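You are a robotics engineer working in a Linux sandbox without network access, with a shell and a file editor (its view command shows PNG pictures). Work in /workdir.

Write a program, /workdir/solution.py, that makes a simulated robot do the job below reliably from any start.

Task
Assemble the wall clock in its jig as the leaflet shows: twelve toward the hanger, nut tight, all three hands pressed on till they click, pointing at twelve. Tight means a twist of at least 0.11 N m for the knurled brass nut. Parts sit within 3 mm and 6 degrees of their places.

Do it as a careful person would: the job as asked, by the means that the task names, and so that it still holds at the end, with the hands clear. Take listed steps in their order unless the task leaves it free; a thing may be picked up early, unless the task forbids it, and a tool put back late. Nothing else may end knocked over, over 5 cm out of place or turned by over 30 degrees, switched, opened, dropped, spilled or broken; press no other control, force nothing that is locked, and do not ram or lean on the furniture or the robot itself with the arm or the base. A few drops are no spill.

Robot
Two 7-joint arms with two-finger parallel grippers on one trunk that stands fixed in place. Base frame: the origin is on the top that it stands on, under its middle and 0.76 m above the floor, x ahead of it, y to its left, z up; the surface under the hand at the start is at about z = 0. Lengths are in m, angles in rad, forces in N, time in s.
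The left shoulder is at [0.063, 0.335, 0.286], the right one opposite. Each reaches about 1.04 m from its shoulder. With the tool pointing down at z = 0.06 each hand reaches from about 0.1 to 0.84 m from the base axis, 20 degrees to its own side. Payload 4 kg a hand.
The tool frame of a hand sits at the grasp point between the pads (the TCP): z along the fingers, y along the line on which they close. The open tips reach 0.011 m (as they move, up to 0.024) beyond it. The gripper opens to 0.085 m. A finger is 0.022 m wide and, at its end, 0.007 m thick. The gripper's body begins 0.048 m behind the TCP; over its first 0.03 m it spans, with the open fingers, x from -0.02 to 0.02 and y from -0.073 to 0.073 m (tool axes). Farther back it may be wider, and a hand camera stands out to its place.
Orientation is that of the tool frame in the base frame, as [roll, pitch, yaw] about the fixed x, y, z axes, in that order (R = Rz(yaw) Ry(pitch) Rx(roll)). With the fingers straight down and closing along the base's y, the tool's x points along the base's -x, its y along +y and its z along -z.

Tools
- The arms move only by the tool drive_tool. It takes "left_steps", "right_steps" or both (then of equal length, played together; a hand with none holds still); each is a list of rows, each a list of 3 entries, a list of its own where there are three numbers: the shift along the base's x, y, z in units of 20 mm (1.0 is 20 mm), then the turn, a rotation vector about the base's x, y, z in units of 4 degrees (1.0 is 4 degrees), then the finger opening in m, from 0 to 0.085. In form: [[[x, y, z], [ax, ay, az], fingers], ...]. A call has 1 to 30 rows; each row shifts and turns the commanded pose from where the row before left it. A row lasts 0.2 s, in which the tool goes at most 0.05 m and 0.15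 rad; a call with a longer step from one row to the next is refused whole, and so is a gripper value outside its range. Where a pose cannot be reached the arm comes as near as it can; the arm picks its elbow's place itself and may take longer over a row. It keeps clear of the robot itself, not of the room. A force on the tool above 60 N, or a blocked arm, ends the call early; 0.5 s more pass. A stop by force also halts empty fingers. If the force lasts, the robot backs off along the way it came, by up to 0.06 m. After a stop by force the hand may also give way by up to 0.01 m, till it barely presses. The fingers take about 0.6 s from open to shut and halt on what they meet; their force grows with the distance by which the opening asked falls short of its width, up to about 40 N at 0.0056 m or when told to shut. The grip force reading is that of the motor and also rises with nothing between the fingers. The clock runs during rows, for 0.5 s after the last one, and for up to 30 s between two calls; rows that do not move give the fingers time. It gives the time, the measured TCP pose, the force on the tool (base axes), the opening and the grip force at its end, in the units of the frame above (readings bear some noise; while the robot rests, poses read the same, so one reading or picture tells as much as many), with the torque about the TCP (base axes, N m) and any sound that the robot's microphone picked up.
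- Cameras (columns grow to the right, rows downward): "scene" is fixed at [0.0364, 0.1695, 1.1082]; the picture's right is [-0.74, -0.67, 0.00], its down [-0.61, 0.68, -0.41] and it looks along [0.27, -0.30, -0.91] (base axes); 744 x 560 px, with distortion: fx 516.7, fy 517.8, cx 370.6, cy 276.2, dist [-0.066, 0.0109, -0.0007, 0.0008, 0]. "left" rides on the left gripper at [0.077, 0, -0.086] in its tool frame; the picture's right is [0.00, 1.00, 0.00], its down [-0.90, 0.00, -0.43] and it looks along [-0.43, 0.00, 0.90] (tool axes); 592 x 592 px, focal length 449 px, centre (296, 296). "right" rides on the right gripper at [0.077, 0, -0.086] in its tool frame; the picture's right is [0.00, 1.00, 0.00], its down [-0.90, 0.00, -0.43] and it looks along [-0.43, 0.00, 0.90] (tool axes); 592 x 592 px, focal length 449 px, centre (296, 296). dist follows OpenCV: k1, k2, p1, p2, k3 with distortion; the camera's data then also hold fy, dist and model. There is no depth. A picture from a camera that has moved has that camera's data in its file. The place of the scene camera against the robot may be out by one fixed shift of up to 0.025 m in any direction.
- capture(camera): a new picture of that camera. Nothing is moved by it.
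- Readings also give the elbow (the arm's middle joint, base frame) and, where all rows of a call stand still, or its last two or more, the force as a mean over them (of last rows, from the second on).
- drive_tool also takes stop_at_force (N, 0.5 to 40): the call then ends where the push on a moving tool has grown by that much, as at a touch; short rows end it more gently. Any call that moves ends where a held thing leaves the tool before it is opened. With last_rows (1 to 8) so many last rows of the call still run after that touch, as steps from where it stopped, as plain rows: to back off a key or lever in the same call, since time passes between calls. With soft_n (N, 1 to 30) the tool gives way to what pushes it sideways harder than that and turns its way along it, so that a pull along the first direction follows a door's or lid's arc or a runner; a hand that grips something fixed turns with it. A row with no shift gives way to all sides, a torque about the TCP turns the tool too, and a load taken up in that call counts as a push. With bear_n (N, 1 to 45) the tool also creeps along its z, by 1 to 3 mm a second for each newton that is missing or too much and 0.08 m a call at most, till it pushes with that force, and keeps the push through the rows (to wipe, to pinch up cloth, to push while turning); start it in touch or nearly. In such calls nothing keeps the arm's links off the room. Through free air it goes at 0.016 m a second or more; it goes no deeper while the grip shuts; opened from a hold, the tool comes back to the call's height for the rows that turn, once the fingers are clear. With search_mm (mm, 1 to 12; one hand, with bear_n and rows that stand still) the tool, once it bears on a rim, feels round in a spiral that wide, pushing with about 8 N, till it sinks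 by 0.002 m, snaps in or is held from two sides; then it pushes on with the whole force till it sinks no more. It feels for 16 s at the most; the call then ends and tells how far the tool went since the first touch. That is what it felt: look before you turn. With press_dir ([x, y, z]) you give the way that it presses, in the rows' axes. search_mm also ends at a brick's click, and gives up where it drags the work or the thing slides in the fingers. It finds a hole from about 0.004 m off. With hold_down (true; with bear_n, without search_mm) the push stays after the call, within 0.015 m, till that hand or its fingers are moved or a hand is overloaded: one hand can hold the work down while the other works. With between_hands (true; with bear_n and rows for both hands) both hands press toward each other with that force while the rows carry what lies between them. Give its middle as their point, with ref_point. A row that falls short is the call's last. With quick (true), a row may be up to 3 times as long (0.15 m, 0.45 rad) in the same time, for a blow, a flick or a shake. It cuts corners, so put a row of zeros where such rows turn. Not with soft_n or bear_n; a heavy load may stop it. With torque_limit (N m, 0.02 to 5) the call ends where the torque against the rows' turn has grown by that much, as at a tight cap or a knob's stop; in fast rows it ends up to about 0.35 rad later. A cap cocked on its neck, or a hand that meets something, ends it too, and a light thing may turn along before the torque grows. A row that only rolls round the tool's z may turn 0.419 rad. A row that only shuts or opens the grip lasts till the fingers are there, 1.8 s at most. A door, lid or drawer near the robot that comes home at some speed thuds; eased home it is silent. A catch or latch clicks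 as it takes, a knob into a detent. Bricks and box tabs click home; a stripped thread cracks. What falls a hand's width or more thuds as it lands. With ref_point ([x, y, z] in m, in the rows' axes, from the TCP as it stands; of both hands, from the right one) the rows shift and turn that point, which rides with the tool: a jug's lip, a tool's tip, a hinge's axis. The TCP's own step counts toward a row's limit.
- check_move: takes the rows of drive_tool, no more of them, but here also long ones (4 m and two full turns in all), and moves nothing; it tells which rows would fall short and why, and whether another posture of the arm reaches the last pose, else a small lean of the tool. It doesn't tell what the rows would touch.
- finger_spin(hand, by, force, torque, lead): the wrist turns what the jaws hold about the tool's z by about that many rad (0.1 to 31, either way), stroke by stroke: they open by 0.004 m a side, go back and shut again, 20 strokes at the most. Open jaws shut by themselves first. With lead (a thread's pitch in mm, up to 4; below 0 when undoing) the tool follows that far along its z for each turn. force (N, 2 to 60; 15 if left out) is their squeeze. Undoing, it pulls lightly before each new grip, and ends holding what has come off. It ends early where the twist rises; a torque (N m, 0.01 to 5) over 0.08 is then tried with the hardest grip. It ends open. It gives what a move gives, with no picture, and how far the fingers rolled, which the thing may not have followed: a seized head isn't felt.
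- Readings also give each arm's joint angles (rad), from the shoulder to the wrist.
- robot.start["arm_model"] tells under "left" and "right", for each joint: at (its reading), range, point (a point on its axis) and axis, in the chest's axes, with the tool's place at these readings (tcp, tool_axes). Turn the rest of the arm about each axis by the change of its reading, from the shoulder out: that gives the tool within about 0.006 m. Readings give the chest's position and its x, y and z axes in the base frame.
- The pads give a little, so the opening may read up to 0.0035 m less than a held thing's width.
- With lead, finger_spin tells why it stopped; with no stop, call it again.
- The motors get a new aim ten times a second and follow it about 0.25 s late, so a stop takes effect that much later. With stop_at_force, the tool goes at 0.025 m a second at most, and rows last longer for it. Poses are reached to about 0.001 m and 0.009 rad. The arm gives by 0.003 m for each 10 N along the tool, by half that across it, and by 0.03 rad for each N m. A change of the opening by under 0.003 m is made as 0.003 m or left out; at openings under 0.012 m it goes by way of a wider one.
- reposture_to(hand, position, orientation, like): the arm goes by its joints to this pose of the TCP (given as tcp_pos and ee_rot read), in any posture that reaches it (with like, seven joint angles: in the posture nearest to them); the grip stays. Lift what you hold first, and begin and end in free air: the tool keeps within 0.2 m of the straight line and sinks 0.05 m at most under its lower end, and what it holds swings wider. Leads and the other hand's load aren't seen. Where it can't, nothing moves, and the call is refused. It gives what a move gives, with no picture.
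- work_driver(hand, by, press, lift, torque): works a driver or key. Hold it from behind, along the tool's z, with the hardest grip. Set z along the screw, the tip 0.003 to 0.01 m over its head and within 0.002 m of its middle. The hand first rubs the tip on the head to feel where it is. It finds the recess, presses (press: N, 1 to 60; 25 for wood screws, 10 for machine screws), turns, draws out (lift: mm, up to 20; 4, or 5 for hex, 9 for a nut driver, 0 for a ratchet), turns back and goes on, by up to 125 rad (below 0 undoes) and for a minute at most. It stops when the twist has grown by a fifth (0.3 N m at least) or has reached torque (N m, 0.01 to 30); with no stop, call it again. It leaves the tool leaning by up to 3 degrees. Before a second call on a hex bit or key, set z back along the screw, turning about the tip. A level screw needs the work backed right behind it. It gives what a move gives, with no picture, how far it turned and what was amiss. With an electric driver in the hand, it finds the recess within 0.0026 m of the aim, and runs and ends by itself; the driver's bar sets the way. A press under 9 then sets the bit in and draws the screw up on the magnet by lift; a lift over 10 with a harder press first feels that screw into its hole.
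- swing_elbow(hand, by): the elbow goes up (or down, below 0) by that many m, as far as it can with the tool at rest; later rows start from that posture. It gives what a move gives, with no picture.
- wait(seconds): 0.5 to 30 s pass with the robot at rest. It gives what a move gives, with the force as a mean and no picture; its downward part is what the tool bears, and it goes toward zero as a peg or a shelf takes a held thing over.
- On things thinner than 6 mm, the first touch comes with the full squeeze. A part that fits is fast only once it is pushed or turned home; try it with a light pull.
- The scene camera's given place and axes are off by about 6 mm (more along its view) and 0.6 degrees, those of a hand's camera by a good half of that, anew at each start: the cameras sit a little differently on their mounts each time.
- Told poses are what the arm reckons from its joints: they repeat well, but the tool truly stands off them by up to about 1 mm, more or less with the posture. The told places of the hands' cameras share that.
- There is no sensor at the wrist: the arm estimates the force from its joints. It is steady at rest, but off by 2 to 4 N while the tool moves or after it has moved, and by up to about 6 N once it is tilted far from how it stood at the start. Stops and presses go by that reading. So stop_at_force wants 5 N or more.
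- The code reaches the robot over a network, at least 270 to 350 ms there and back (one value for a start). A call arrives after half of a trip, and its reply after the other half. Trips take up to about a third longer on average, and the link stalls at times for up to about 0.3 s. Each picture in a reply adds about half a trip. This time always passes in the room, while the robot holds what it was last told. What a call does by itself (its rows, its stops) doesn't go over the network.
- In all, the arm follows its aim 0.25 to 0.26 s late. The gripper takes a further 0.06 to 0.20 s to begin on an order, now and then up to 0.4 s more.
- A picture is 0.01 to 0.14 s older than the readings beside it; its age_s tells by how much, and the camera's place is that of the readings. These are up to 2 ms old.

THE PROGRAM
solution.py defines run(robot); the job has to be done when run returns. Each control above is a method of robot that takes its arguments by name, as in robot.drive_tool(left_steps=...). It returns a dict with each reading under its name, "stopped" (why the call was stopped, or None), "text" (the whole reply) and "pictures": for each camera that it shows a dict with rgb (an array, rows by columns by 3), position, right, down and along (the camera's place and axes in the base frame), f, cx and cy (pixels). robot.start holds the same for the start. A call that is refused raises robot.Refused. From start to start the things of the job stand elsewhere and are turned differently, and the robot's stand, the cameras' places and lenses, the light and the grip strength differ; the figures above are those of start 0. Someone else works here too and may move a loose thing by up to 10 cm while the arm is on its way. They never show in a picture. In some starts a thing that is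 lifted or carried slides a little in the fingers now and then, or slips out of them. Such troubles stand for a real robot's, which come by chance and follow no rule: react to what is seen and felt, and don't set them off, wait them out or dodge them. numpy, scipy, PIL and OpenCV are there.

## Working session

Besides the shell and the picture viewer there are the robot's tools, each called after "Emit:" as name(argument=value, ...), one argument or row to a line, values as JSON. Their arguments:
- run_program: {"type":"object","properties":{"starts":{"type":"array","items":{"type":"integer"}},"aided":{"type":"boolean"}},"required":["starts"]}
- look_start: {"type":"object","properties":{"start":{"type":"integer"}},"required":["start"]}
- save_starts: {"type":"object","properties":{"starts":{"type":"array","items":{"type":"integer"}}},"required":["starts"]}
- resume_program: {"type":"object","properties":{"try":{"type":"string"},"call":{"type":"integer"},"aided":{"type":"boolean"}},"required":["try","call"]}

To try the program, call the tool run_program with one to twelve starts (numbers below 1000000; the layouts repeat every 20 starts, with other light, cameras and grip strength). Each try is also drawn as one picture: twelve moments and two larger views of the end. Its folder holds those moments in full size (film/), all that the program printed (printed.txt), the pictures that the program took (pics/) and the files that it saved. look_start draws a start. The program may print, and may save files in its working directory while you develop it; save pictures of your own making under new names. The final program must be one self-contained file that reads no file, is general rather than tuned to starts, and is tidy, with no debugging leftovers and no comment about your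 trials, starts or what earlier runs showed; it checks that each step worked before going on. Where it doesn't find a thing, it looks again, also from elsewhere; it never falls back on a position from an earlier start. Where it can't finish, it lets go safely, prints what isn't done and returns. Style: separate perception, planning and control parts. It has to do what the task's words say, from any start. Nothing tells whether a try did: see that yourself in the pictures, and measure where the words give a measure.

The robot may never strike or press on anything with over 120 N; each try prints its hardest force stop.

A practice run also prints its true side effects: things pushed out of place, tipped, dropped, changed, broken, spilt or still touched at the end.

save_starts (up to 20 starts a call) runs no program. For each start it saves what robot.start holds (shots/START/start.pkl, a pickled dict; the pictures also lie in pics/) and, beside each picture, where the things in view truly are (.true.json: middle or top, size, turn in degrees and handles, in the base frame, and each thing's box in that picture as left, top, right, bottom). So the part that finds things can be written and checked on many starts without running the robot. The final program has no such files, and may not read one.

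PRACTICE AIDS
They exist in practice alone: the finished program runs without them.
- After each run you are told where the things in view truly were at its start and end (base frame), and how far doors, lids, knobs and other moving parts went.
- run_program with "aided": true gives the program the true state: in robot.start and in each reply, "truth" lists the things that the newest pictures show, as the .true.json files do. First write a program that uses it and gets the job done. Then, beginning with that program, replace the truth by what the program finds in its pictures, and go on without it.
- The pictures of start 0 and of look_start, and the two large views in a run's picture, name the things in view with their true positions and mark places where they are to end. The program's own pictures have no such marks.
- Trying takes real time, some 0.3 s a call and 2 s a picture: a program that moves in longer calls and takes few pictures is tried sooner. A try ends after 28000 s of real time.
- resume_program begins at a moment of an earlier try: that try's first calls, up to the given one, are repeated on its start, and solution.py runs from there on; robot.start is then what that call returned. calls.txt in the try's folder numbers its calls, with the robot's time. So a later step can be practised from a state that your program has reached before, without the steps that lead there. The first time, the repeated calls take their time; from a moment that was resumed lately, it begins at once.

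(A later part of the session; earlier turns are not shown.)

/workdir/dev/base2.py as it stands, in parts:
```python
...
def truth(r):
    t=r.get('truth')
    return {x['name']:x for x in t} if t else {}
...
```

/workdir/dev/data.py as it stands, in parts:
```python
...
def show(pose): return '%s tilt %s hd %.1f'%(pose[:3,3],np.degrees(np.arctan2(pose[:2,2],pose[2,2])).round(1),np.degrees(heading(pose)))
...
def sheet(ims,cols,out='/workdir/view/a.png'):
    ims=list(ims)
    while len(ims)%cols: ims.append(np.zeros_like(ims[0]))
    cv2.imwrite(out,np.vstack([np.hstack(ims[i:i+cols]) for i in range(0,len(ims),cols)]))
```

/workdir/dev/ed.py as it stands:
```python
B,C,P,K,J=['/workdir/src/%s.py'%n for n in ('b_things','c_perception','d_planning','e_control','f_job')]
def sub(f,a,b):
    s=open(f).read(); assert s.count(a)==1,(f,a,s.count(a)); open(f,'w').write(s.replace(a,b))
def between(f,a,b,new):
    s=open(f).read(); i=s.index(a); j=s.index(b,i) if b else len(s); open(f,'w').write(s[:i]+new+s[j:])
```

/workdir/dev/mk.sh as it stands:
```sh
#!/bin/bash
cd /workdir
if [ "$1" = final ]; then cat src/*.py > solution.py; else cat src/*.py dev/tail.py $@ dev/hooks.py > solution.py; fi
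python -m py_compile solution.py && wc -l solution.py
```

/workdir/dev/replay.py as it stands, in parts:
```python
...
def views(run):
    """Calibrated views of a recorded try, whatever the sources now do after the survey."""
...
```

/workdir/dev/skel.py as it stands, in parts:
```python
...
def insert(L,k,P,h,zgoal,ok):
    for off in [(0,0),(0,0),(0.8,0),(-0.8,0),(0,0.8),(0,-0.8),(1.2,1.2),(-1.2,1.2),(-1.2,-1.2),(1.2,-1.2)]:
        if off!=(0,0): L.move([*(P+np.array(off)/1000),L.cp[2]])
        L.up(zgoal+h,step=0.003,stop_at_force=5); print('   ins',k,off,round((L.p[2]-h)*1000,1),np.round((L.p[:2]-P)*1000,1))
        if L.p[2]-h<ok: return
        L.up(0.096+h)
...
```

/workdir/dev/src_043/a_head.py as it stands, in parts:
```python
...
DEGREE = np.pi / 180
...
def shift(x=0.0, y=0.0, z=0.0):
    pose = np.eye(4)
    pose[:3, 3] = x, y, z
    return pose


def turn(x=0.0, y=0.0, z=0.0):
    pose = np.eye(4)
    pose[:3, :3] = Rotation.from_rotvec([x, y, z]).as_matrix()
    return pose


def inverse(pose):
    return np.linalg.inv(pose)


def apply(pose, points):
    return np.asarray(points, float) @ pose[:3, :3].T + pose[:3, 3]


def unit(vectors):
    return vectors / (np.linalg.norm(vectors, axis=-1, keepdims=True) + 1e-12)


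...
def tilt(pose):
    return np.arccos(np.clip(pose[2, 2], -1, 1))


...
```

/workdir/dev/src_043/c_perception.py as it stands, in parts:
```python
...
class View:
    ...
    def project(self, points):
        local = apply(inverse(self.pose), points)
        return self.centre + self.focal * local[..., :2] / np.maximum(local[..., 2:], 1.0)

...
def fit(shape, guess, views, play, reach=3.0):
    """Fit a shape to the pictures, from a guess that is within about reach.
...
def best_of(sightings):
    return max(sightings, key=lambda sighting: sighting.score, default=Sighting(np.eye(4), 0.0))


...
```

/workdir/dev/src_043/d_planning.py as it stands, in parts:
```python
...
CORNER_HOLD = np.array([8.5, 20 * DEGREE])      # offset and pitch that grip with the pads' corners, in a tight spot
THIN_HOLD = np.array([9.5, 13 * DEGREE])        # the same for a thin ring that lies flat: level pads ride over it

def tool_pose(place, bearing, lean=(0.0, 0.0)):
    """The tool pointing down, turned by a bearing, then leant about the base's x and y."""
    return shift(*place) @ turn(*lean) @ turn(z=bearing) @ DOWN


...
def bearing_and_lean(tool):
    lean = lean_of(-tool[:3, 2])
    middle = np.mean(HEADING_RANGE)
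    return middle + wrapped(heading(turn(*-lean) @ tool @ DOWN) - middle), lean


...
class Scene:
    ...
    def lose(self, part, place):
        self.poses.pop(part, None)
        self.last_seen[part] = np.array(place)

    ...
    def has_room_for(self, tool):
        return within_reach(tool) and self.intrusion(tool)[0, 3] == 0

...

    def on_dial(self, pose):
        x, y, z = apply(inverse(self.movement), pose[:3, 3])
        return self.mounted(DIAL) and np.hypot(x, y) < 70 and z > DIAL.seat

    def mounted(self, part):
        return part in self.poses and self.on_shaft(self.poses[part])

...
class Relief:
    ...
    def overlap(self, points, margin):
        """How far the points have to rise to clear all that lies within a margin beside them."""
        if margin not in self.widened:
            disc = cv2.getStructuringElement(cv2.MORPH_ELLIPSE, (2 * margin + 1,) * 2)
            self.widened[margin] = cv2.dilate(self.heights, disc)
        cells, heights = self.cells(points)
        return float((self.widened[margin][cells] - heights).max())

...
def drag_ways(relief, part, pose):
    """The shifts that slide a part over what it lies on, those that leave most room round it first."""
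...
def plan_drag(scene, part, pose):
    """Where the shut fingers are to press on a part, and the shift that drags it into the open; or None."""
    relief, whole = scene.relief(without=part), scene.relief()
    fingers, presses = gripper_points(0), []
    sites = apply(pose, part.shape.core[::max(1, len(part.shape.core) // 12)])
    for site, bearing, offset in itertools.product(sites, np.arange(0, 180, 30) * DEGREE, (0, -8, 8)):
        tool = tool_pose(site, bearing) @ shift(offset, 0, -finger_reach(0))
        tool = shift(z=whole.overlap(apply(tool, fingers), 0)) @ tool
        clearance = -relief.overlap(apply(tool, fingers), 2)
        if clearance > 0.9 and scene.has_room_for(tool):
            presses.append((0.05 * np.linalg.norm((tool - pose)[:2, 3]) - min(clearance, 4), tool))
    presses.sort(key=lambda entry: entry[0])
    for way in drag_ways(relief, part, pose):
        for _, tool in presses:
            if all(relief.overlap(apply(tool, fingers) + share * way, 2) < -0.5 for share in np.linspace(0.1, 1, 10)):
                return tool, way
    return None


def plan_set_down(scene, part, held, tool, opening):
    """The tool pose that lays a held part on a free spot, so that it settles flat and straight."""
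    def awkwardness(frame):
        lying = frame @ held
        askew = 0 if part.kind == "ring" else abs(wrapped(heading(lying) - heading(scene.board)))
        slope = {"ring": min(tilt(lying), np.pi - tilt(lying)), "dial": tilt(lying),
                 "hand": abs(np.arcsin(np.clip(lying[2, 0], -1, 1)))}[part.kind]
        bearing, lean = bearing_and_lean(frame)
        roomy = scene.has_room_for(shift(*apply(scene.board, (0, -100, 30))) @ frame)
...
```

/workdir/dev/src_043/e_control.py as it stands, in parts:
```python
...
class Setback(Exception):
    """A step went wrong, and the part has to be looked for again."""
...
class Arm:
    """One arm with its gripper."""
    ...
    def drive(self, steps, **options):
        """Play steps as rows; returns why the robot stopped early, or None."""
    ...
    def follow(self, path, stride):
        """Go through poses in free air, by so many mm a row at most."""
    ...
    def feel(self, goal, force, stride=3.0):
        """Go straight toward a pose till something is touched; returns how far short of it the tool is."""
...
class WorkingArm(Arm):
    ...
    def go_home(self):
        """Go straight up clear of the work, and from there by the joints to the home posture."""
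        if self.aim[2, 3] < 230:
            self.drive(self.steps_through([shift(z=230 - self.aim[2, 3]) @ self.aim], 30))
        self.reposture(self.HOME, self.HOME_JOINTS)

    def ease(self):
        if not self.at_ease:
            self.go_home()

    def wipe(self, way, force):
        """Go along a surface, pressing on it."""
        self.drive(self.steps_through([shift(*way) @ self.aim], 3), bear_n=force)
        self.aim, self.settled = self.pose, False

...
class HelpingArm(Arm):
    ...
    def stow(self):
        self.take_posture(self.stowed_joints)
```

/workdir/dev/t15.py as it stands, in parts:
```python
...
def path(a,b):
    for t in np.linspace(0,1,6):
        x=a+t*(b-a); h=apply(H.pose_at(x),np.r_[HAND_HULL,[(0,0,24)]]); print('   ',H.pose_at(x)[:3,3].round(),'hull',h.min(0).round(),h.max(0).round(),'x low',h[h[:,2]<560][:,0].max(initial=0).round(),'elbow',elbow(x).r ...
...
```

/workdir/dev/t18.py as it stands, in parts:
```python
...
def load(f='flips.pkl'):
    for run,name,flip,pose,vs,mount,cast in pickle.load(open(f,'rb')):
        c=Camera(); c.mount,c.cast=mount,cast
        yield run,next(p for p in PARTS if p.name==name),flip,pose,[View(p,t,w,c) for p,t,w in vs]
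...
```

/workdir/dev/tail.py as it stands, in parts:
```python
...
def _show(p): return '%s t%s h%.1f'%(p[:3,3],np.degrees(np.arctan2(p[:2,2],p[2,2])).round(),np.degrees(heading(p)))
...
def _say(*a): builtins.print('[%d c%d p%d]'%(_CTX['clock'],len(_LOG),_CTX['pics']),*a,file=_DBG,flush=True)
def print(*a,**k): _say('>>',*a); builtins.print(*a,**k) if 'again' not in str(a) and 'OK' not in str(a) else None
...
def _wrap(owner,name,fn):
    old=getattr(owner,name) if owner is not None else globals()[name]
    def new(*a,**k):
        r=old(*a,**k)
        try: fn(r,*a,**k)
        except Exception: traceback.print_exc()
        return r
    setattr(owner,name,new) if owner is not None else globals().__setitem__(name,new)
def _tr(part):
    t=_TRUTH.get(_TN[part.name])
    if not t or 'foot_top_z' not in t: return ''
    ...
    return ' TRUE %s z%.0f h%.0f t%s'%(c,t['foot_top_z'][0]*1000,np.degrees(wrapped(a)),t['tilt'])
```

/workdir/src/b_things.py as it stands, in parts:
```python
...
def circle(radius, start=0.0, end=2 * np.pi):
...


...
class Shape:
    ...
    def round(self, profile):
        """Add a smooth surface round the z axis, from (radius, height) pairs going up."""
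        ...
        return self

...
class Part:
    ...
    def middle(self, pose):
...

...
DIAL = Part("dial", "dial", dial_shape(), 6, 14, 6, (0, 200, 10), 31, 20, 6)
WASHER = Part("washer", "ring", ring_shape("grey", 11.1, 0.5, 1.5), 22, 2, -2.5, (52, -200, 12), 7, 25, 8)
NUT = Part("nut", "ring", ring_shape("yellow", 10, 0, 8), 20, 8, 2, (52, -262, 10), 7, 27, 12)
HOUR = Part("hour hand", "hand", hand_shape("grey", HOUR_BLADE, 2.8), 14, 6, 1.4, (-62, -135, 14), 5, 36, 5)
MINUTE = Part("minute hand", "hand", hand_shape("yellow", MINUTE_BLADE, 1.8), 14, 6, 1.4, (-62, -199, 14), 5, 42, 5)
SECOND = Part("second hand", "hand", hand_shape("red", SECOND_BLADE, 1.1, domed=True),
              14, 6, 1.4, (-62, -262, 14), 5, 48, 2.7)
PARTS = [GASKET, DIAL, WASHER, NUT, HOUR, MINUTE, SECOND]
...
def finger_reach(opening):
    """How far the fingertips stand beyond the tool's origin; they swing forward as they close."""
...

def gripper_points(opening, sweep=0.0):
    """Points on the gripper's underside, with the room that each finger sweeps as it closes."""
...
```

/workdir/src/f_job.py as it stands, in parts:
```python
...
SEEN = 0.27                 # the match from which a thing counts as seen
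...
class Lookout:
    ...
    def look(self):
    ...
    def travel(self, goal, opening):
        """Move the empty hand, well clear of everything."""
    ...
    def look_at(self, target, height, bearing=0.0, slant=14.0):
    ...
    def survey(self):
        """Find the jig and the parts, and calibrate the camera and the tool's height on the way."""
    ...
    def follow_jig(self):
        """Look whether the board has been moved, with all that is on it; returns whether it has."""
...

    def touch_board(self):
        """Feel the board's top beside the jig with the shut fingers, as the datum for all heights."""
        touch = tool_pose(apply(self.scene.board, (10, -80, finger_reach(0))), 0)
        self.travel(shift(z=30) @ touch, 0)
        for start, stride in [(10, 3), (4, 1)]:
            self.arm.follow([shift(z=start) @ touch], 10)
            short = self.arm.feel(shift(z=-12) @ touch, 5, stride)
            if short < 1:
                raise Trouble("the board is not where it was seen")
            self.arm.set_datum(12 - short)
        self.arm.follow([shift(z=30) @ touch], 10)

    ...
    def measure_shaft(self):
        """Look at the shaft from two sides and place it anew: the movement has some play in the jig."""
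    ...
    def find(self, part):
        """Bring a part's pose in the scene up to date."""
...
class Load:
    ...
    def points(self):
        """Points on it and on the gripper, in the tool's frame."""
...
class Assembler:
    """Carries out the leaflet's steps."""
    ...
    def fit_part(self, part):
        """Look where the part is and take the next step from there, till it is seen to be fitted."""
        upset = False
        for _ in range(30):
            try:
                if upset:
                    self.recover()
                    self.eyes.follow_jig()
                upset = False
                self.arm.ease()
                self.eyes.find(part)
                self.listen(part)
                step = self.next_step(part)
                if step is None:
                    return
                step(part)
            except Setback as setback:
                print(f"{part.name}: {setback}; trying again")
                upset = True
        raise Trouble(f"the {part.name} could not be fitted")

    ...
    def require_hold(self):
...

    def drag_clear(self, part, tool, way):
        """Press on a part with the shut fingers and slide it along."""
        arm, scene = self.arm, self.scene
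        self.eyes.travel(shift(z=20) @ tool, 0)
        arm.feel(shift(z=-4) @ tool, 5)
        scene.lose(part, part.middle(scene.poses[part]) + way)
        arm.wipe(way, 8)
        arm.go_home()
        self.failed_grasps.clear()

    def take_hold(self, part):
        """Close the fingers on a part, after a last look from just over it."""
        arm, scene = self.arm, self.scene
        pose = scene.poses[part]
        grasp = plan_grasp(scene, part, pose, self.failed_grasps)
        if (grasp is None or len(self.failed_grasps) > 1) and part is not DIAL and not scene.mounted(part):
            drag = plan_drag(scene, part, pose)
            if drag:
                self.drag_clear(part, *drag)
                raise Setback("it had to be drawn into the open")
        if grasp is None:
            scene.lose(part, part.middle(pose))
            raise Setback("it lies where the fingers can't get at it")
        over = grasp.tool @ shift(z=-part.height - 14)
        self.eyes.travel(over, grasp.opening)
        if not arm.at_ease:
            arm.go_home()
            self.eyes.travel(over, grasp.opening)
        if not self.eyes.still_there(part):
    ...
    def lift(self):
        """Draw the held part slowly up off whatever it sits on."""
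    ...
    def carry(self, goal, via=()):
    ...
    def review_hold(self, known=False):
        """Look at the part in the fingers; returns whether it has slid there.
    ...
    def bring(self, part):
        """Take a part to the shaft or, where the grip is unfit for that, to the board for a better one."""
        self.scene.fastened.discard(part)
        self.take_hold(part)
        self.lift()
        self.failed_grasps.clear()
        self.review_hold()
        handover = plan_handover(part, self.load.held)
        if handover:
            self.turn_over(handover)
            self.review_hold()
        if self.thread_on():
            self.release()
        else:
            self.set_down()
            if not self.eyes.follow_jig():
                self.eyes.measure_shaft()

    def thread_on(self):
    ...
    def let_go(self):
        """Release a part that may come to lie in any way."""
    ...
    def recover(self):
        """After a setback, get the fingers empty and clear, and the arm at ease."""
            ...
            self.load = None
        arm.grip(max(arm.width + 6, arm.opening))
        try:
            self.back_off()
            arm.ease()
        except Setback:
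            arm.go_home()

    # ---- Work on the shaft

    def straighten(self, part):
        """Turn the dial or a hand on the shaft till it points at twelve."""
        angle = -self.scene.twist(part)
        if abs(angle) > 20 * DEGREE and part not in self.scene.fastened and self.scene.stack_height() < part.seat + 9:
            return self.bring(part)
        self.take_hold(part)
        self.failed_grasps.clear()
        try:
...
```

```bash
cd /workdir; for r in 024 035 037 038 039 040 043 044; do for d in runs/${r}_*; do [ -f $d/dbg.txt ] && grep -A1 -E ">> .*(held thing left|it left the fingers)" $d/dbg.txt -B2 | python -c "
import sys,re
L=sys.stdin.read().split('\n')
for i,l in enumerate(L):
    if '>>' in l and ('held thing left' in l or 'it left the' in l) and not any('DROP' in x for x in L[max(0,i-1):i]):
        print('$d'[5:],l[:40],'|',L[i-1][-45:] if i else '')
"; done; done; ls -d runs/0{24,35,37,38,39,40,43,44}_* | wc -l
```

```text
024_start323 [572 c182 p49] >> minute hand: stopped i | easured one [] [0.2321, -0.1047, 0.0905] 0.0 
035_start705 [287 c144 p43] >> nut: stopped in row 3  | easured one [] [0.3565, -0.1318, 0.0868] 0.0 
035_start705 [682 c239 p65] >> minute hand: stopped i | easured one [] [0.2814, -0.0451, 0.0893] 0.0 
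035_start710 [735 c268 p71] >> nut: stopped in row 9  | st at 60 N'] [0.3005, 0.1349, 0.1181] 0.0136 
035_start710 [1158 c490 p136] >> nut: it left the fin | st at 68 N'] [0.3045, 0.0797, 0.1234] 0.0053 
035_start710 [1329 c589 p163] >> nut: it left the fin | est at 68 N'] [0.3049, 0.0809, 0.124] 0.0032 
035_start710 [1511 c690 p190] >> nut: stopped in row  | st at 68 N'] [0.3023, 0.1289, 0.1225] 0.0041 
035_start710 [1692 c792 p218] >> nut: stopped in row  | st at 68 N'] [0.3042, 0.1269, 0.1235] 0.0056 
038_start323 [243 c120 p38] >> nut: it left the finge | [227 c112 p36] >> OK washer
038_start323 [292 c143 p45] >> nut: stopped in row 6  | easured one [] [0.2717, -0.1283, 0.0795] 0.0 
038_start700 [397 c237 p68] >> nut: stopped in row 3  | measured one [] [0.351, -0.1836, 0.0866] 0.0 
038_start700 [446 c258 p75] >> nut: stopped in row 27 | easured one [] [0.3211, -0.0071, 0.1067] 0.0 
038_start701 [237 c123 p39] >> nut: stopped in row 12 | easured one [] [0.2877, -0.0657, 0.0731] 0.0 
038_start707 [347 c184 p55] >> washer: it left the fi |  p55]   feel 5 short 12.6 F [-1.4, -3.1, 4.2]
039_start806 [206 c105 p33] >> nut: stopped in row 20 | e measured one [] [0.2751, 0.01, 0.0948] 0.0 
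039_start809 [122 c66 p21] >> dial: stopped in row 1  | measured one [] [0.2961, 0.2714, 0.0951] 0.0 
039_start810 [689 c254 p68] >> second hand: stopped i | measured one [] [0.2825, -0.041, 0.0935] 0.0 
040_start811 [121 c70 p23] >> dial: stopped in row 1  | measured one [] [0.3441, 0.2425, 0.1032] 0.0 
040_start811 [209 c110 p36] >> washer: stopped in row | measured one [] [0.3213, 0.0353, 0.1043] 0.0 
040_start814 [212 c116 p37] >> nut: it left the finge |  p37]   feel 5 short 29.2 F [0.3, -1.0, -1.8]
040_start818 [639 c227 p58] >> minute hand: stopped i | easured one [] [0.2333, -0.0141, 0.0908] 0.0 
040_start818 [704 c249 p65] >> minute hand: stopped i | measured one [] [0.2329, 0.0196, 0.1023] 0.0 
043_start830 [297 c145 p48] >> washer: stopped in row | measured one [] [0.3192, -0.007, 0.0737] 0.0 
044_start811 [606 c209 p54] >> hour hand: stopped in  | measured one [] [0.2946, 0.0825, 0.1098] 0.0 
044_start814 [202 c111 p35] >> washer: stopped in row | measured one [] [0.2744, 0.0164, 0.1034] 0.0 
044_start814 [253 c135 p42] >> washer: stopped in row | measured one [] [0.2536, 0.1002, 0.1243] 0.0 
044_start839 [424 c198 p59] >> washer: stopped in row |  measured one [] [0.2613, 0.0462, 0.107] 0.0 
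044_start839 [1122 c424 p111] >> second hand: stopped | easured one [] [0.2329, -0.0458, 0.0897] 0.0 
044_start841 [110 c64 p21] >> dial: stopped in row 6  | measured one [] [0.3373, 0.2261, 0.0963] 0.0 
044_start841 [846 c311 p85] >> hour hand: stopped in  | measured one [] [0.2821, 0.0118, 0.0928] 0.0 
044_start841 [934 c336 p94] >> hour hand: stopped in  |  measured one [] [0.2962, 0.1054, 0.133] 0.0 
044_start845 [378 c189 p57] >> washer: stopped in row | measured one [] [0.3202, 0.1117, 0.1244] 0.0 
044_start845 [1342 c607 p176] >> washer: stopped in r | measured one [] [0.2914, 0.0915, 0.0956] 0.0 
92
```

```bash
cd /workdir/dev; cat > t34.py <<'E'
from replay import *
A,get=views('044_start811')
ims=[]
for k in (57,58,59,66,67,68,71,72,73):
    v=get(k); t=v.truth['hour hand']; c=np.array(t['centre'])*1000; p=v.project(np.array([c]))[0]; k_=330/2/100
    ims.append(cv2.warpAffine((255*(v.rgb[:,:,::-1]/255)**0.7).astype(np.uint8),np.array([[-k_,0,165+k_*p[0]],[0,-k_,165+k_*p[1]]]),(330,330),flags=cv2.INTER_CUBIC))
    print(k,{n:(x['centre'],x.get('tilt')) for n,x in v.truth.items() if n in('hour hand','berry clock dial','clock movement')})
sheet(ims,3)
E
python t34.py
```

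```text
57 {'berry clock dial': ([0.305, 0.13, 0.067], 0), 'hour hand': ([0.31, 0.068, 0.07], 42), 'clock movement': ([0.318, 0.13, 0.066], 0)}
58 {'berry clock dial': ([0.305, 0.13, 0.067], 0), 'hour hand': ([0.31, 0.068, 0.07], 42), 'clock movement': ([0.318, 0.13, 0.066], 0)}
59 {'berry clock dial': ([0.305, 0.13, 0.067], 0), 'hour hand': ([0.31, 0.068, 0.07], 42), 'clock movement': ([0.318, 0.13, 0.066], 0)}
66 {'berry clock dial': ([0.305, 0.13, 0.067], 0), 'hour hand': ([0.308, 0.067, 0.07], 42), 'clock movement': ([0.318, 0.13, 0.066], 0)}
67 {'berry clock dial': ([0.305, 0.13, 0.067], 0), 'hour hand': ([0.308, 0.067, 0.07], 42), 'clock movement': ([0.318, 0.13, 0.066], 0)}
68 {'berry clock dial': ([0.305, 0.13, 0.067], 0), 'hour hand': ([0.308, 0.067, 0.07], 42), 'clock movement': ([0.318, 0.13, 0.066], 0)}
71 {'berry clock dial': ([0.305, 0.127, 0.07], 8), 'hour hand': ([0.31, 0.065, 0.065], 33), 'clock movement': ([0.318, 0.127, 0.07], 8)}
72 {'berry clock dial': ([0.305, 0.127, 0.07], 8), 'hour hand': ([0.31, 0.065, 0.065], 33), 'clock movement': ([0.318, 0.127, 0.07], 8)}
73 {'berry clock dial': ([0.305, 0.127, 0.07], 8), 'hour hand': ([0.31, 0.065, 0.065], 33), 'clock movement': ([0.318, 0.127, 0.07], 8)}
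```

View /workdir/view/a.png

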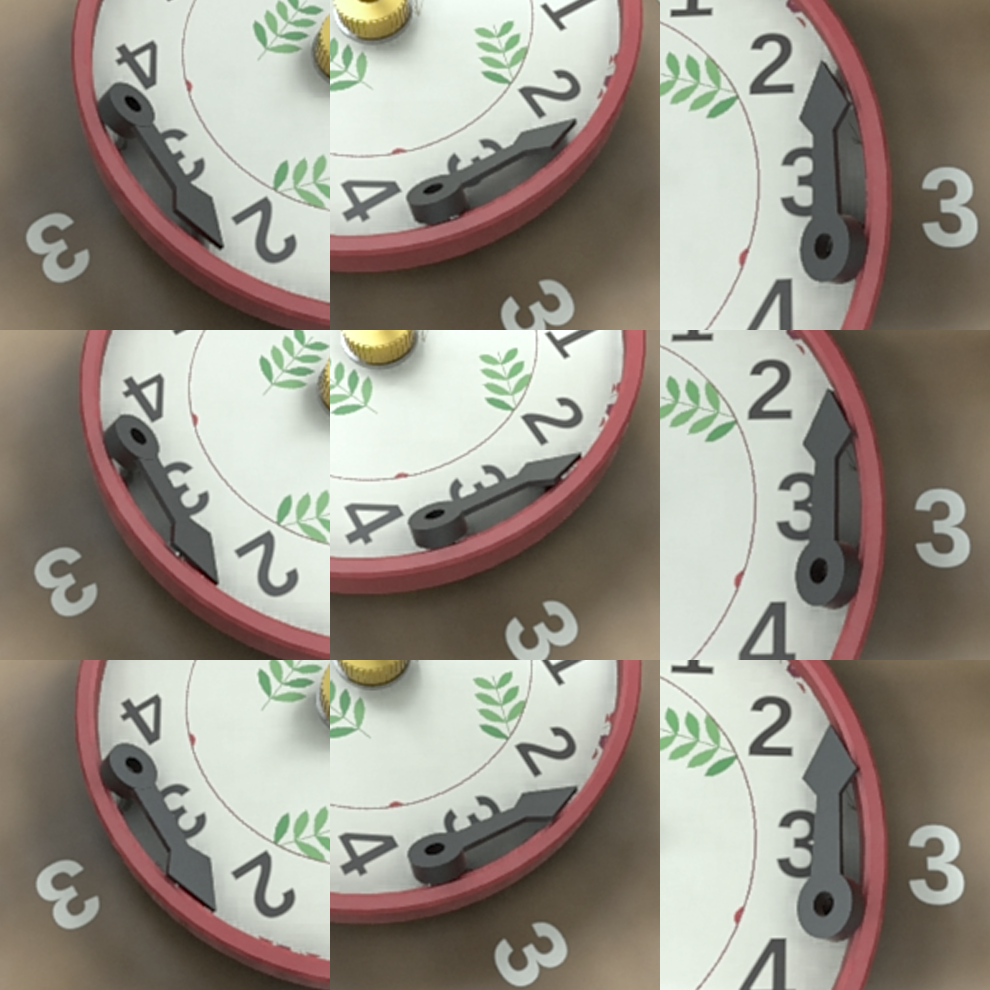

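```bash
cd /workdir; ls -t dev/x_*.py; diff <(cat dev/src_040/*.py) runs/042_start811/solution.py | tail -75; cat dev/t29.py
```

```text
dev/x_share.py
dev/x_flat.py
dev/x_spin.py
dev/x_nut.py
dev/x_mix.py
dev/x_washer.py
dev/x_flip.py
dev/x_drop.py
dev/x_common.py
>         except Exception: traceback.print_exc()
>         return r
>     setattr(owner,name,new) if owner is not None else globals().__setitem__(name,new)
> def _tr(part):
>     t=_TRUTH.get(_TN[part.name])
>     if not t or 'foot_top_z' not in t: return ''
>     a=np.radians(t['yaw']+90); a+=np.pi*(t['tilt']>90); c=np.array(t['centre'][:2])*1000-_HUB.get(part.name,0)*np.array([np.cos(a),np.sin(a)])
>     return ' TRUE %s z%.0f h%.0f t%s'%(c,t['foot_top_z'][0]*1000,np.degrees(wrapped(a)),t['tilt'])
> 
> def _lab(s):
>     rng=np.random.default_rng(int(abs(s.arm.robot.start['left_tcp_pos'][0])*1e5)+int(s.arm.robot.start['pictures']['left']['rgb'][:9,:9].sum()))
>     arm=s.arm; s.helper.stow(); arm.go_home(); s.eyes.survey(); sc=s.scene
>     off=sc.movement[:2,3]-np.array(_TRUTH['clock work board']['centre'][:2])*1000
>     part=WASHER; spot=apply(sc.board,(15,-88,0))
>     while not s.load:
>         try: s.eyes.find(part); s.take_hold(part); s.lift(); s.review_hold()
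>         except Setback: s.recover()
>     s.carry(shift(*spot+(0,0,14)-(arm.aim@s.load.held)[:3,3])@arm.aim); arm.feel(shift(z=-14)@arm.aim,5); s.release()
>     for i in range(_N):
>         pitch,beyond,how,op,height=_pick(rng); bearing=rng.choice([0,40,80,120])*DEGREE; sign=rng.choice([-1,1])
>         tag='RES pitch %d beyond %.1f close %s open %d height %s'%(pitch,beyond,'-'.join(map(str,how)),op,height)
>         try:
>             arm.ease()
>             if i==0: s.eyes.look_at(spot,170,0)
>             else: s.eyes.look()
>             c=np.array(_TRUTH['steel washer']['centre'][:2])*1000+off; sc.poses.pop(part,None)
>             if _TRUTH['steel washer']['tilt']>3: _say('TILTED')
>             offset=11-beyond if pitch else 0
>             tool=tool_pose((*c,40),bearing)@turn(y=sign*pitch*DEGREE)@shift(sign*offset,0,-finger_reach(op))
>             tool=shift(z=40-apply(tool,gripper_points(op))[:,2].min())@tool
>             if not sc.has_room_for(tool): continue
>             s.eyes.travel(shift(z=16)@tool,op); arm.follow([shift(z=4)@tool],6)
>             arm.feel(shift(z=-3)@tool,5,1.0); z0=arm.pose[2,3]; f0=arm.reply['left_force'][2]
>             if height[0]=='d': arm.drive([np.r_[0,0,-float(height[1:]),0,0,0]]); f0=arm.reply['left_force'][2]
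>             for w in how:
>                 if height[0]=='b': arm.opening=w; arm.drive([np.zeros(6)]*2,bear_n=float(height[1:])); arm.aim=arm.pose
>                 else: arm.grip(w)
>             w1=arm.width; z1=arm.pose[2,3]; f1=arm.reply['left_force'][2]; g=arm.reply['left_finger_force']
>             ok=w1>20
>             if ok:
>                 d=spot[:2]-c; d=d if np.linalg.norm(d)>8 else d*0
>                 try: arm.follow([shift(z=arm.pose[2,3]-arm.aim[2,3]+6)@arm.aim],3); arm.grip(0); arm.follow([shift(*d)@arm.aim],6)
>                 except Setback: pass
>                 ok=arm.width>20
>                 if ok: arm.feel(shift(z=-5)@arm.aim,5)
>             _say(tag,'GOT' if ok else 'FAIL','b%d'%np.degrees(bearing),sign,'z0 %.1f f0 %.1f w %.1f z1 %.1f f1 %.1f grip %.0f'%(z0-tool[2,3],f0,w1,z1-tool[2,3],f1,g))
>             arm.aim=shift(z=arm.pose[2,3]-arm.aim[2,3]+1.5*(not ok))@arm.aim if False else arm.aim
>             if not ok: arm.drive([np.r_[0,0,8,0,0,0]]); arm.aim=shift(*(arm.pose-arm.aim)[:3,3])@arm.aim
>             arm.grip(36)
>             arm.follow([shift(z=30)@arm.aim],10)
>         except Setback as e: _say(tag,'ERR',e); s.recover()
>     s.done=PARTS
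> def _pick(rng):
>     pitch=rng.choice([3,6,10,15]); beyond=rng.choice([0,1.5,3])
>     how=[(0,),(19,)][rng.integers(2)]
>     return pitch,beyond,how,rng.choice([28,36]),rng.choice(['d1','d3','d6','b6','b12'])
> _N=60
> Assembler.assemble=_lab
> _LIMIT=[1700,900]
> _wrap(Lookout,'survey',lambda r,s:_say('survey mov',_show(s.scene.movement),'board h%.2f'%np.degrees(heading(s.scene.board)),'datum %.2f'%s.arm.datum,'mount',(s.camera.mount-CAMERA_MOUNT)[:3,3],'off',np.mean(s.arm.offsets,0),'cast',s.camera.cast*100))
> _wrap(None,'calibrate',lambda r,*a:r[1]>0.1 and _say('calib %.3f'%r[1]))
> _wrap(Lookout,'measure_shaft',lambda r,s:(_say('shaft %.2f %.2f'%tuple(s.scene.movement[:2,3])),s.scene.mounted(DIAL) and abs(s.scene.skew(DIAL)-_CTX.get('skew',9))>0.015 and (_CTX.update(skew=s.scene.skew(DIAL)),_say(' dial skew %.1f'%np.degrees(_CTX['skew']),_tr(DIAL)))))
> _wrap(None,'plan_drag',lambda r,*a:_say(' drag',r and (r[0][:3,3],round(np.degrees(bearing_and_lean(r[0])[0])),r[1])))
> _wrap(Lookout,'confirm',lambda r,s,p,pose,v:_say(' confirm',p.name,len(v),_show(r.pose)+' %.2f'%r.score,_tr(p)) if (r.score<0.45 or s.scene.on_shaft(r.pose) or len(v)>2) else None)
> _wrap(Lookout,'inspect',lambda r,s,p,pl:_say(' inspect',p.name,_show(r[0].pose),'%.2f'%r[0].score,_tr(p)))
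> _wrap(Lookout,'check_held',lambda r,s,p,h:np.linalg.norm(step_between(h,r)*[1,1,1,20,20,20])>0.8 and _say(' held',p.name,step_between(h,r)[:3],np.degrees(step_between(h,r)[3:]),_tr(p)))
> _wrap(None,'plan_grasp',lambda r,sc,p,*a:(not r or r.cost>0.5) and _say(' grasp',p.name,r and (r.tool[:3,3],np.degrees(np.hstack(bearing_and_lean(r.tool))),'cost %.1f open %.0f spare %.1f'%(r.cost,r.opening,r.spare),r.site,r.by_faces)))
> _wrap(Arm,'feel',lambda r,s,g,f,*a:r>1 and _say('  feel',f,'short %.1f'%r,'F',s.reply['left_force']))
> _wrap(None,'plan_set_down',lambda r,sc,p,h,*a:r is not None and _say(' set down',_show(r@h),np.degrees(np.hstack(bearing_and_lean(r)))))
> _run=run
> def run(robot):
>     try: _run(_Spy(robot))
>     except Exception: traceback.print_exc(file=__import__('sys').stdout)
>     _say('end cpu %.0f'%time.process_time())
>     pickle.dump((dict(robot.start,pictures={}),_LOG),open('log.pkl','wb'))
import pickle,glob,numpy as np,re,sys
np.set_printoptions(precision=1,suppress=True,linewidth=250)
for f in sorted(sum([glob.glob('/workdir/runs/%s*/log.pkl'%a) for a in sys.argv[1:]],[])):
    st,L=pickle.load(open(f,'rb')); d=open(f.replace('log.pkl','dbg.txt')).read()
    out=[]
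    for n,kw,r in L:
        if n=='finger_spin':
            roll=float(re.search(r'fingers rolled: (\S+)',r['text'])[1]); k=int(re.search(r'strokes: (\S+)',r['text'])[1])
            out.append('%.2f%s/%d z%.1f'%(roll,'T' if r['stopped'] else '',k,r['left_tcp_pos'][2]*1000))
    print(f.split('/')[-2][4:],' | '.join(out),re.findall(r'dial skew (\S+)',d)[:3])
```

```bash
cd /workdir; cp -r src dev/src_044; python - <<'E'
import sys; sys.path.insert(0,'dev')
from ed import *
# planning
sub(P,'''    def on_dial(self, pose):
        x, y, z = apply(inverse(self.movement), pose[:3, 3])
        return self.mounted(DIAL) and np.hypot(x, y) < 70 and z > DIAL.seat
''','''    def off_centre(self, pose):
        return np.linalg.norm((pose - self.movement)[:2, 3])

    def on_dial(self, pose):
        return self.mounted(DIAL) and self.off_centre(pose) < 75 and (pose - self.movement)[2, 3] > DIAL.seat
''')
sub(P,'''    presses.sort(key=lambda entry: entry[0])
    for way in drag_ways(relief, part, pose):
''','''    presses.sort(key=lambda entry: entry[0])
    ways = drag_ways(relief, part, pose)
    if part is WASHER and scene.on_dial(pose):
        ways.sort(key=lambda way: scene.off_centre(shift(*way) @ pose))
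    for way in ways:
''')
sub(P,'''def plan_set_down(scene''','''def plan_reseating(scene, dial):
    """The pose of the shut fingers that holds a tipped dial level, on its high side and near the nut; or None."""
    relief, high_side = scene.relief(), np.arctan2(-dial[1, 2], -dial[0, 2])
    for angle, flip in itertools.product(high_side + np.array([0, 30, -30, 60, -60]) * DEGREE, (-90, 90)):
        place = scene.seat(DIAL)[:3, 3] + apply(turn(z=angle), (21, 0, 5 + finger_reach(0)))
        tool = tool_pose(place, angle + flip * DEGREE)
        if scene.has_room_for(tool) and relief.overlap(apply(tool, gripper_points(0)), 2) < 7:
            return tool
    return None


def plan_set_down(scene''')
sub(P,'''THIN_HOLD = ''','''FIRM_RADIUS = 24.0                              # further from the shaft, the dial tips when it is pressed on
THIN_HOLD = ''')
# job
sub(J,'''    def touch_board(self):''','''    def find_tipped_dial(self):
        """The dial's pose if it stands tipped on the shaft, alone or with the movement; else None."""
        seat, leans = self.scene.seat(DIAL), np.r_[[(0, 0)], circle(7 * DEGREE)[:-1:6]]
        views = [self.look_at(seat[:3, 3], 230, bearing, 20) for bearing in (90, 0)]
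        found = best_of([fit(DIAL.shape, seat @ turn(*lean), views, (3, 3, 3, 5, 1), 5) for lean in leans])
        return found.pose if found.score > SEEN and tilt(found.pose) > 2.5 * DEGREE else None

    def touch_board(self):''')
sub(J,'''                    self.recover()
                    self.eyes.follow_jig()
''','''                    self.recover()
                    self.check_jig()
''')
sub(J,'''            if not self.eyes.follow_jig():
                self.eyes.measure_shaft()
''','''            self.check_jig()
            self.eyes.measure_shaft()
''')
sub(J,'''    # ---- Work on the shaft
''','''    def check_jig(self):
        """See where the board is now, and press the clock back into the jig if it has tipped there."""
        self.eyes.follow_jig()
        for _ in range(3):
            dial = self.eyes.find_tipped_dial() if self.scene.mounted(DIAL) else None
            tool = None if dial is None else plan_reseating(self.scene, dial)
            if tool is None:
                return
            self.eyes.travel(shift(z=25) @ tool, 0)
            self.arm.feel(shift(z=-1) @ tool, 20)
            self.arm.follow([shift(z=35) @ tool], 10)
            self.eyes.measure_shaft()

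    # ---- Work on the shaft
''')
between(J,'    def drag_clear(','    def take_hold(','''    def drag_clear(self, part, tool, way):
        """Press on a part with the shut fingers and slide it along; on the dial by the weight of the clock alone."""
        arm, scene, pose = self.arm, self.scene, self.scene.poses[part]
        self.eyes.travel(shift(z=20) @ tool, 0)
        scene.lose(part, part.middle(pose) + way)
        if scene.on_dial(pose):
            arm.feel(shift(z=-2) @ tool, 5)
            arm.feel(shift(*way) @ arm.aim, 15)
        else:
            arm.feel(shift(z=-4) @ tool, 5)
            arm.wipe(way, 8)
        arm.go_home()
        self.failed_grasps.clear()

    def needs_dragging(self, part, grasp):
        """Whether a part lies where it can't be gripped, or where grips have failed."""
        scene, pose = self.scene, self.scene.poses[part]
        if part is DIAL or scene.mounted(part):
            return False
        if grasp is not None and grasp.by_touch:
            return len(self.failed_grasps) > 3 or scene.on_dial(pose) and scene.off_centre(pose) > FIRM_RADIUS
        return grasp is None or len(self.failed_grasps) > 1

''')
sub(J,'''        if (grasp is None or len(self.failed_grasps) > 1) and part is not DIAL and not scene.mounted(part):
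            drag = plan_drag(scene, part, pose)
            if drag:
                self.drag_clear(part, *drag)
                raise Setback("it had to be drawn into the open")
''','''        drag = self.needs_dragging(part, grasp) and plan_drag(scene, part, pose)
        if drag:
            self.drag_clear(part, *drag)
            raise Setback("it had to be drawn into the open")
''')
E
cat > dev/t39.py <<'E'
from replay import *
for run,ks in [('044_start811',[(55,56),(69,70),(74,75),(79,80)]),('044_start845',[(58,59),(69,70)])]:
    A,get=views(run); sc=A.scene; seat=sc.seat(DIAL); leans=np.r_[[(0, 0)], circle(7 * DEGREE)[:-1:6]]
    for k in ks:
        vs=[get(i) for i in k]
        found = best_of([fit(DIAL.shape, seat @ turn(*lean), vs, (3, 3, 3, 5, 1), 5) for lean in leans])
        print(run,k,show(found.pose),round(found.score,2),vs[0].truth['berry clock dial']['tilt'])
        sc.poses[DIAL]=seat; sc.poses[NUT]=sc.seat(NUT); sc.poses[WASHER]=sc.seat(WASHER)
        t=plan_reseating(sc,found.pose); print('  ',t if t is None else (t[:3,3],np.degrees(bearing_and_lean(t)[0])))
E
cd dev; python t39.py
```

```text
044_start811 (55, 56) [305.  128.9  60.2] tilt [-0.3  0.2] hd 2.7 0.72 0
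   None
044_start811 (69, 70) [305.5 126.8  63.8] tilt [-0.2 -7.5] hd 2.6 0.71 8
   None
044_start811 (74, 75) [305.3 127.   64.1] tilt [ 0.1 -7.9] hd 2.3 0.71 8
   None
044_start811 (79, 80) [305.3 126.9  63.9] tilt [-0.2 -7.9] hd 2.6 0.72 8
   None
044_start845 (58, 59) [305.3 129.2  60.8] tilt [-0.3  0.6] hd 2.0 0.73 0
   None
044_start845 (69, 70) [305.4 128.8  60.9] tilt [-0.3  0.3] hd 2.0 0.73 0
   None
```

```bash
cd /workdir; python - <<'E'
import sys; sys.path.insert(0,'dev')
from ed import *
between(P,'def plan_reseating','def plan_set_down','''def plan_reseating(scene, dial):
    """The pose of the shut fingers that holds a tipped dial level, on its high side and near the nut; or None."""
    relief, high_side = scene.relief(without=DIAL), np.arctan2(-dial[1, 2], -dial[0, 2])
    for angle, flip in itertools.product(high_side + np.array([0, 30, -30, 60, -60]) * DEGREE, (0, np.pi)):
        place = scene.seat(DIAL)[:3, 3] + apply(turn(z=angle), (FIRM_RADIUS, 0, 5 + finger_reach(0)))
        tool = tool_pose(place, angle + flip)
        if scene.has_room_for(tool) and relief.overlap(apply(tool, gripper_points(0)), 1) < 0:
            return tool
    return None


''')
E
cat >> dev/t39.py <<'E'
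for p in (HOUR,MINUTE): sc.poses[p]=sc.seat(p)
for a in range(0,360,30):
    t=plan_reseating(sc,seat@turn(z=a*DEGREE)@turn(y=-0.14)); print(a,t if t is None else ((t-seat)[:3,3],np.degrees(bearing_and_lean(t)[0])))
E
cd dev; python t39.py
```

```text
044_start811 (55, 56) [305.  128.9  60.2] tilt [-0.3  0.2] hd 2.7 0.72 0
   (array([324.9, 114.3,  88.6]), np.float64(143.33946128363655))
044_start811 (69, 70) [305.5 126.8  63.8] tilt [-0.2 -7.5] hd 2.6 0.71 8
   (array([306.2, 152.6,  88.6]), np.float64(88.6044766503192))
044_start811 (74, 75) [305.3 127.   64.1] tilt [ 0.1 -7.9] hd 2.3 0.71 8
   (array([305.4, 152.6,  88.6]), np.float64(90.50422520516418))
044_start811 (79, 80) [305.3 126.9  63.9] tilt [-0.2 -7.9] hd 2.6 0.72 8
   (array([306.2, 152.6,  88.6]), np.float64(88.77966918513579))
044_start845 (58, 59) [305.3 129.2  60.8] tilt [-0.3  0.6] hd 2.0 0.73 0
   (array([316.2, 106.1,  88.6]), np.float64(114.9299717011378))
044_start845 (69, 70) [305.4 128.8  60.9] tilt [-0.3  0.3] hd 2.0 0.73 0
   (array([325. , 113.1,  88.6]), np.float64(141.98204031954324))
0 None
30 (array([-0.9, 24. , 28.6]), np.float64(92.06029329220479))
60 (array([-0.9, 24. , 28.6]), np.float64(92.06029329220479))
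90 (array([-0.9, 24. , 28.6]), np.float64(92.06029329220479))
120 (array([-12.7,  20.3,  28.6]), np.float64(122.06029329220479))
150 (array([-21.2,  11.2,  28.6]), np.float64(152.06029329220482))
180 (array([-24. ,  -0.9,  28.6]), np.float64(182.06029329220476))
210 (array([-20.3, -12.7,  28.6]), np.float64(212.0602932922048))
240 (array([-11.2, -21.2,  28.6]), np.float64(62.06029329220477))
270 (array([  0.9, -24. ,  28.6]), np.float64(92.06029329220479))
300 (array([  0.9, -24. ,  28.6]), np.float64(92.06029329220479))
330 (array([  0.9, -24. ,  28.6]), np.float64(92.06029329220479))
```

```bash
cd /workdir; sed -i 's/np.array(\[0, 30, -30, 60, -60\]) \* DEGREE, (0, np.pi)/np.array([0, 30, -30, 60, -60, 90]) * DEGREE, (0, np.pi)/' src/d_planning.py
cat > dev/x_ondial.py <<'E'

def _regain(s,part,tries,before=None):
    upset=False
    for i in range(tries):
        try:
            if upset: s.recover(); s.check_jig()
            upset=False; s.arm.ease(); s.eyes.find(part)
            if before: before()
            s.take_hold(part); s.lift(); s.failed_grasps.clear(); s.review_hold()
            s.arm.follow([shift(z=8)@s.arm.aim],5); s.require_hold()
            return i+1
        except Setback as e:
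            _say('>>',e); upset=True
    return 0
def _drop_at(s,r,a,height,spin):
    arm=s.arm; part=s.load.part
    b,lean=bearing_and_lean(arm.aim); tool=tool_pose((0,0,0),spin,lean if part.kind=='ring' else (0,0))
    tool=shift(*(s.scene.movement[:3,3]+(r*np.cos(a),r*np.sin(a),25)-(tool@s.load.held)[:3,3]))@tool
    pts=np.r_[s.load.points(),gripper_points(s.load.width+10)]
    tool=shift(z=s.scene.relief().overlap(apply(tool,pts),2)+height)@tool
    s.carry(tool); s.let_go(); s.eyes.look(); _say('DROP',part.name,'r %.0f'%r,_tr(part))
def _lab(s):
    global THIN_HOLD
    seed=int(abs(s.arm.robot.start['left_tcp_pos'][0])*1e5)+int(s.arm.robot.start['pictures']['left']['rgb'][:9,:9].sum())
    rng=np.random.default_rng(seed)
    arm=s.arm; s.helper.stow(); arm.go_home(); s.eyes.survey(); sc=s.scene
    washer=_KIND(seed)
    for part in PARTS[:2 if washer else 4]: s.fit_part(part)
    def vary():
        global THIN_HOLD
        THIN_HOLD=np.array([9.5,rng.choice([8,13,18])*DEGREE]); _CTX['press']=rng.choice([1,2.5])
    if not washer:
        a=rng.uniform(0,6.28); t=tool_pose(sc.movement[:3,3]+(60*np.cos(a),60*np.sin(a),25+finger_reach(0)),90*DEGREE)
        s.eyes.travel(shift(z=25)@t,0); arm.feel(shift(z=-9)@t,10); arm.follow([shift(z=40)@t],10); s.eyes.look(); _say('TIPPED',_tr(DIAL)); s.check_jig(); _say('RIGHTED',_tr(DIAL))
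    part=WASHER if washer else [HOUR,MINUTE,SECOND][rng.integers(3)]
    _regain(s,part,5)
    while s.load:
        try: _drop_at(s,rng.uniform(20,57) if washer else rng.uniform(52,69),rng.uniform(0,6.28),2 if washer else rng.uniform(3,14),rng.uniform(0,3.14))
        except Setback as e: _say('drop',e); s.recover()
        t0=_CTX['clock']; n=_regain(s,part,14,vary); _say('RESULT',part.name,n,'t %.0f'%(_CTX['clock']-t0),'dial',_tr(DIAL))
    s.done=PARTS
_grip=Arm.grip
def _g(s,opening):
    G=_CTX.get('grasp'); pinch=G is not None and G[0].by_touch and opening==0 and s.side=='left' and _CTX.get('touched')==len(_LOG)
    if pinch and _CTX.get('press',1)>1: s.drive([np.r_[0,0,1-_CTX['press'],0,0,0]])
    f=s.reply[s.side+'_force'][2]; z=s.pose[2,3]
    _grip(s,opening)
    if pinch:
        g,sc,pose=G; out=(g.tool-pose)[:2,3]@unit((pose-sc.movement)[:2,3])
        _say('PINCH','GOT' if s.width>18 else 'FAIL','dial' if sc.on_dial(pose) else 'board','r %.0f out %.0f pitch %.0f press %.1f f %.1f dz %.1f w %.1f'%(sc.off_centre(pose),out,np.degrees(np.linalg.norm(bearing_and_lean(g.tool)[1])),_CTX.get('press',1),f,z-g.tool[2,3],s.width))
Arm.grip=_g
_wrap(None,'plan_grasp',lambda r,sc,p,pose,*a:_CTX.update(grasp=r and (r,sc,pose)))
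_wrap(Arm,'drive',lambda r,s,st,**k:len(st)==1 and st[0][2]==-1 and _CTX.update(touched=len(_LOG)))
Assembler.assemble=_lab
_LIMIT=[1350,900]; _KIND=lambda seed:seed%5<2
E
cat >> dev/hooks.py <<'E'
E
grep -n "_wrap(Lookout,'survey'" dev/hooks.py dev/tail.py; python - <<'E'
s=open('/workdir/dev/hooks.py').read()
s=s.replace("_run=run\n","_wrap(Lookout,'find_tipped_dial',lambda r,s:r is not None and _say(' tipped',_show(r),_tr(DIAL)))\n_run=run\n")
open('/workdir/dev/hooks.py','w').write(s)
E
dev/mk.sh dev/x_ondial.py; python -c "import solution"; rm -f dbg.txt
```

```text
dev/hooks.py:1:_wrap(Lookout,'survey',lambda r,s:_say('survey mov',_show(s.scene.movement),'board h%.2f'%np.degrees(heading(s.scene.board)),'datum %.2f'%s.arm.datum,'mount',(s.camera.mount-CAMERA_MOUNT)[:3,3],'off',np.mean(s.arm.offsets,0),'cast',s.camera.cast*100))
2126 solution.py
```

```bash
cd /workdir; python - <<'E'
s=open('dev/x_ondial.py').read()
s=s.replace("tool=tool_pose((0,0,0),spin,lean if part.kind=='ring' else (0,0))","tool=turn(z=spin-b)@arm.aim if part.kind=='ring' else tool_pose((0,0,0),spin)")
open('dev/x_ondial.py','w').write(s)
E
dev/mk.sh dev/x_ondial.py
```

```text
2126 solution.py
```

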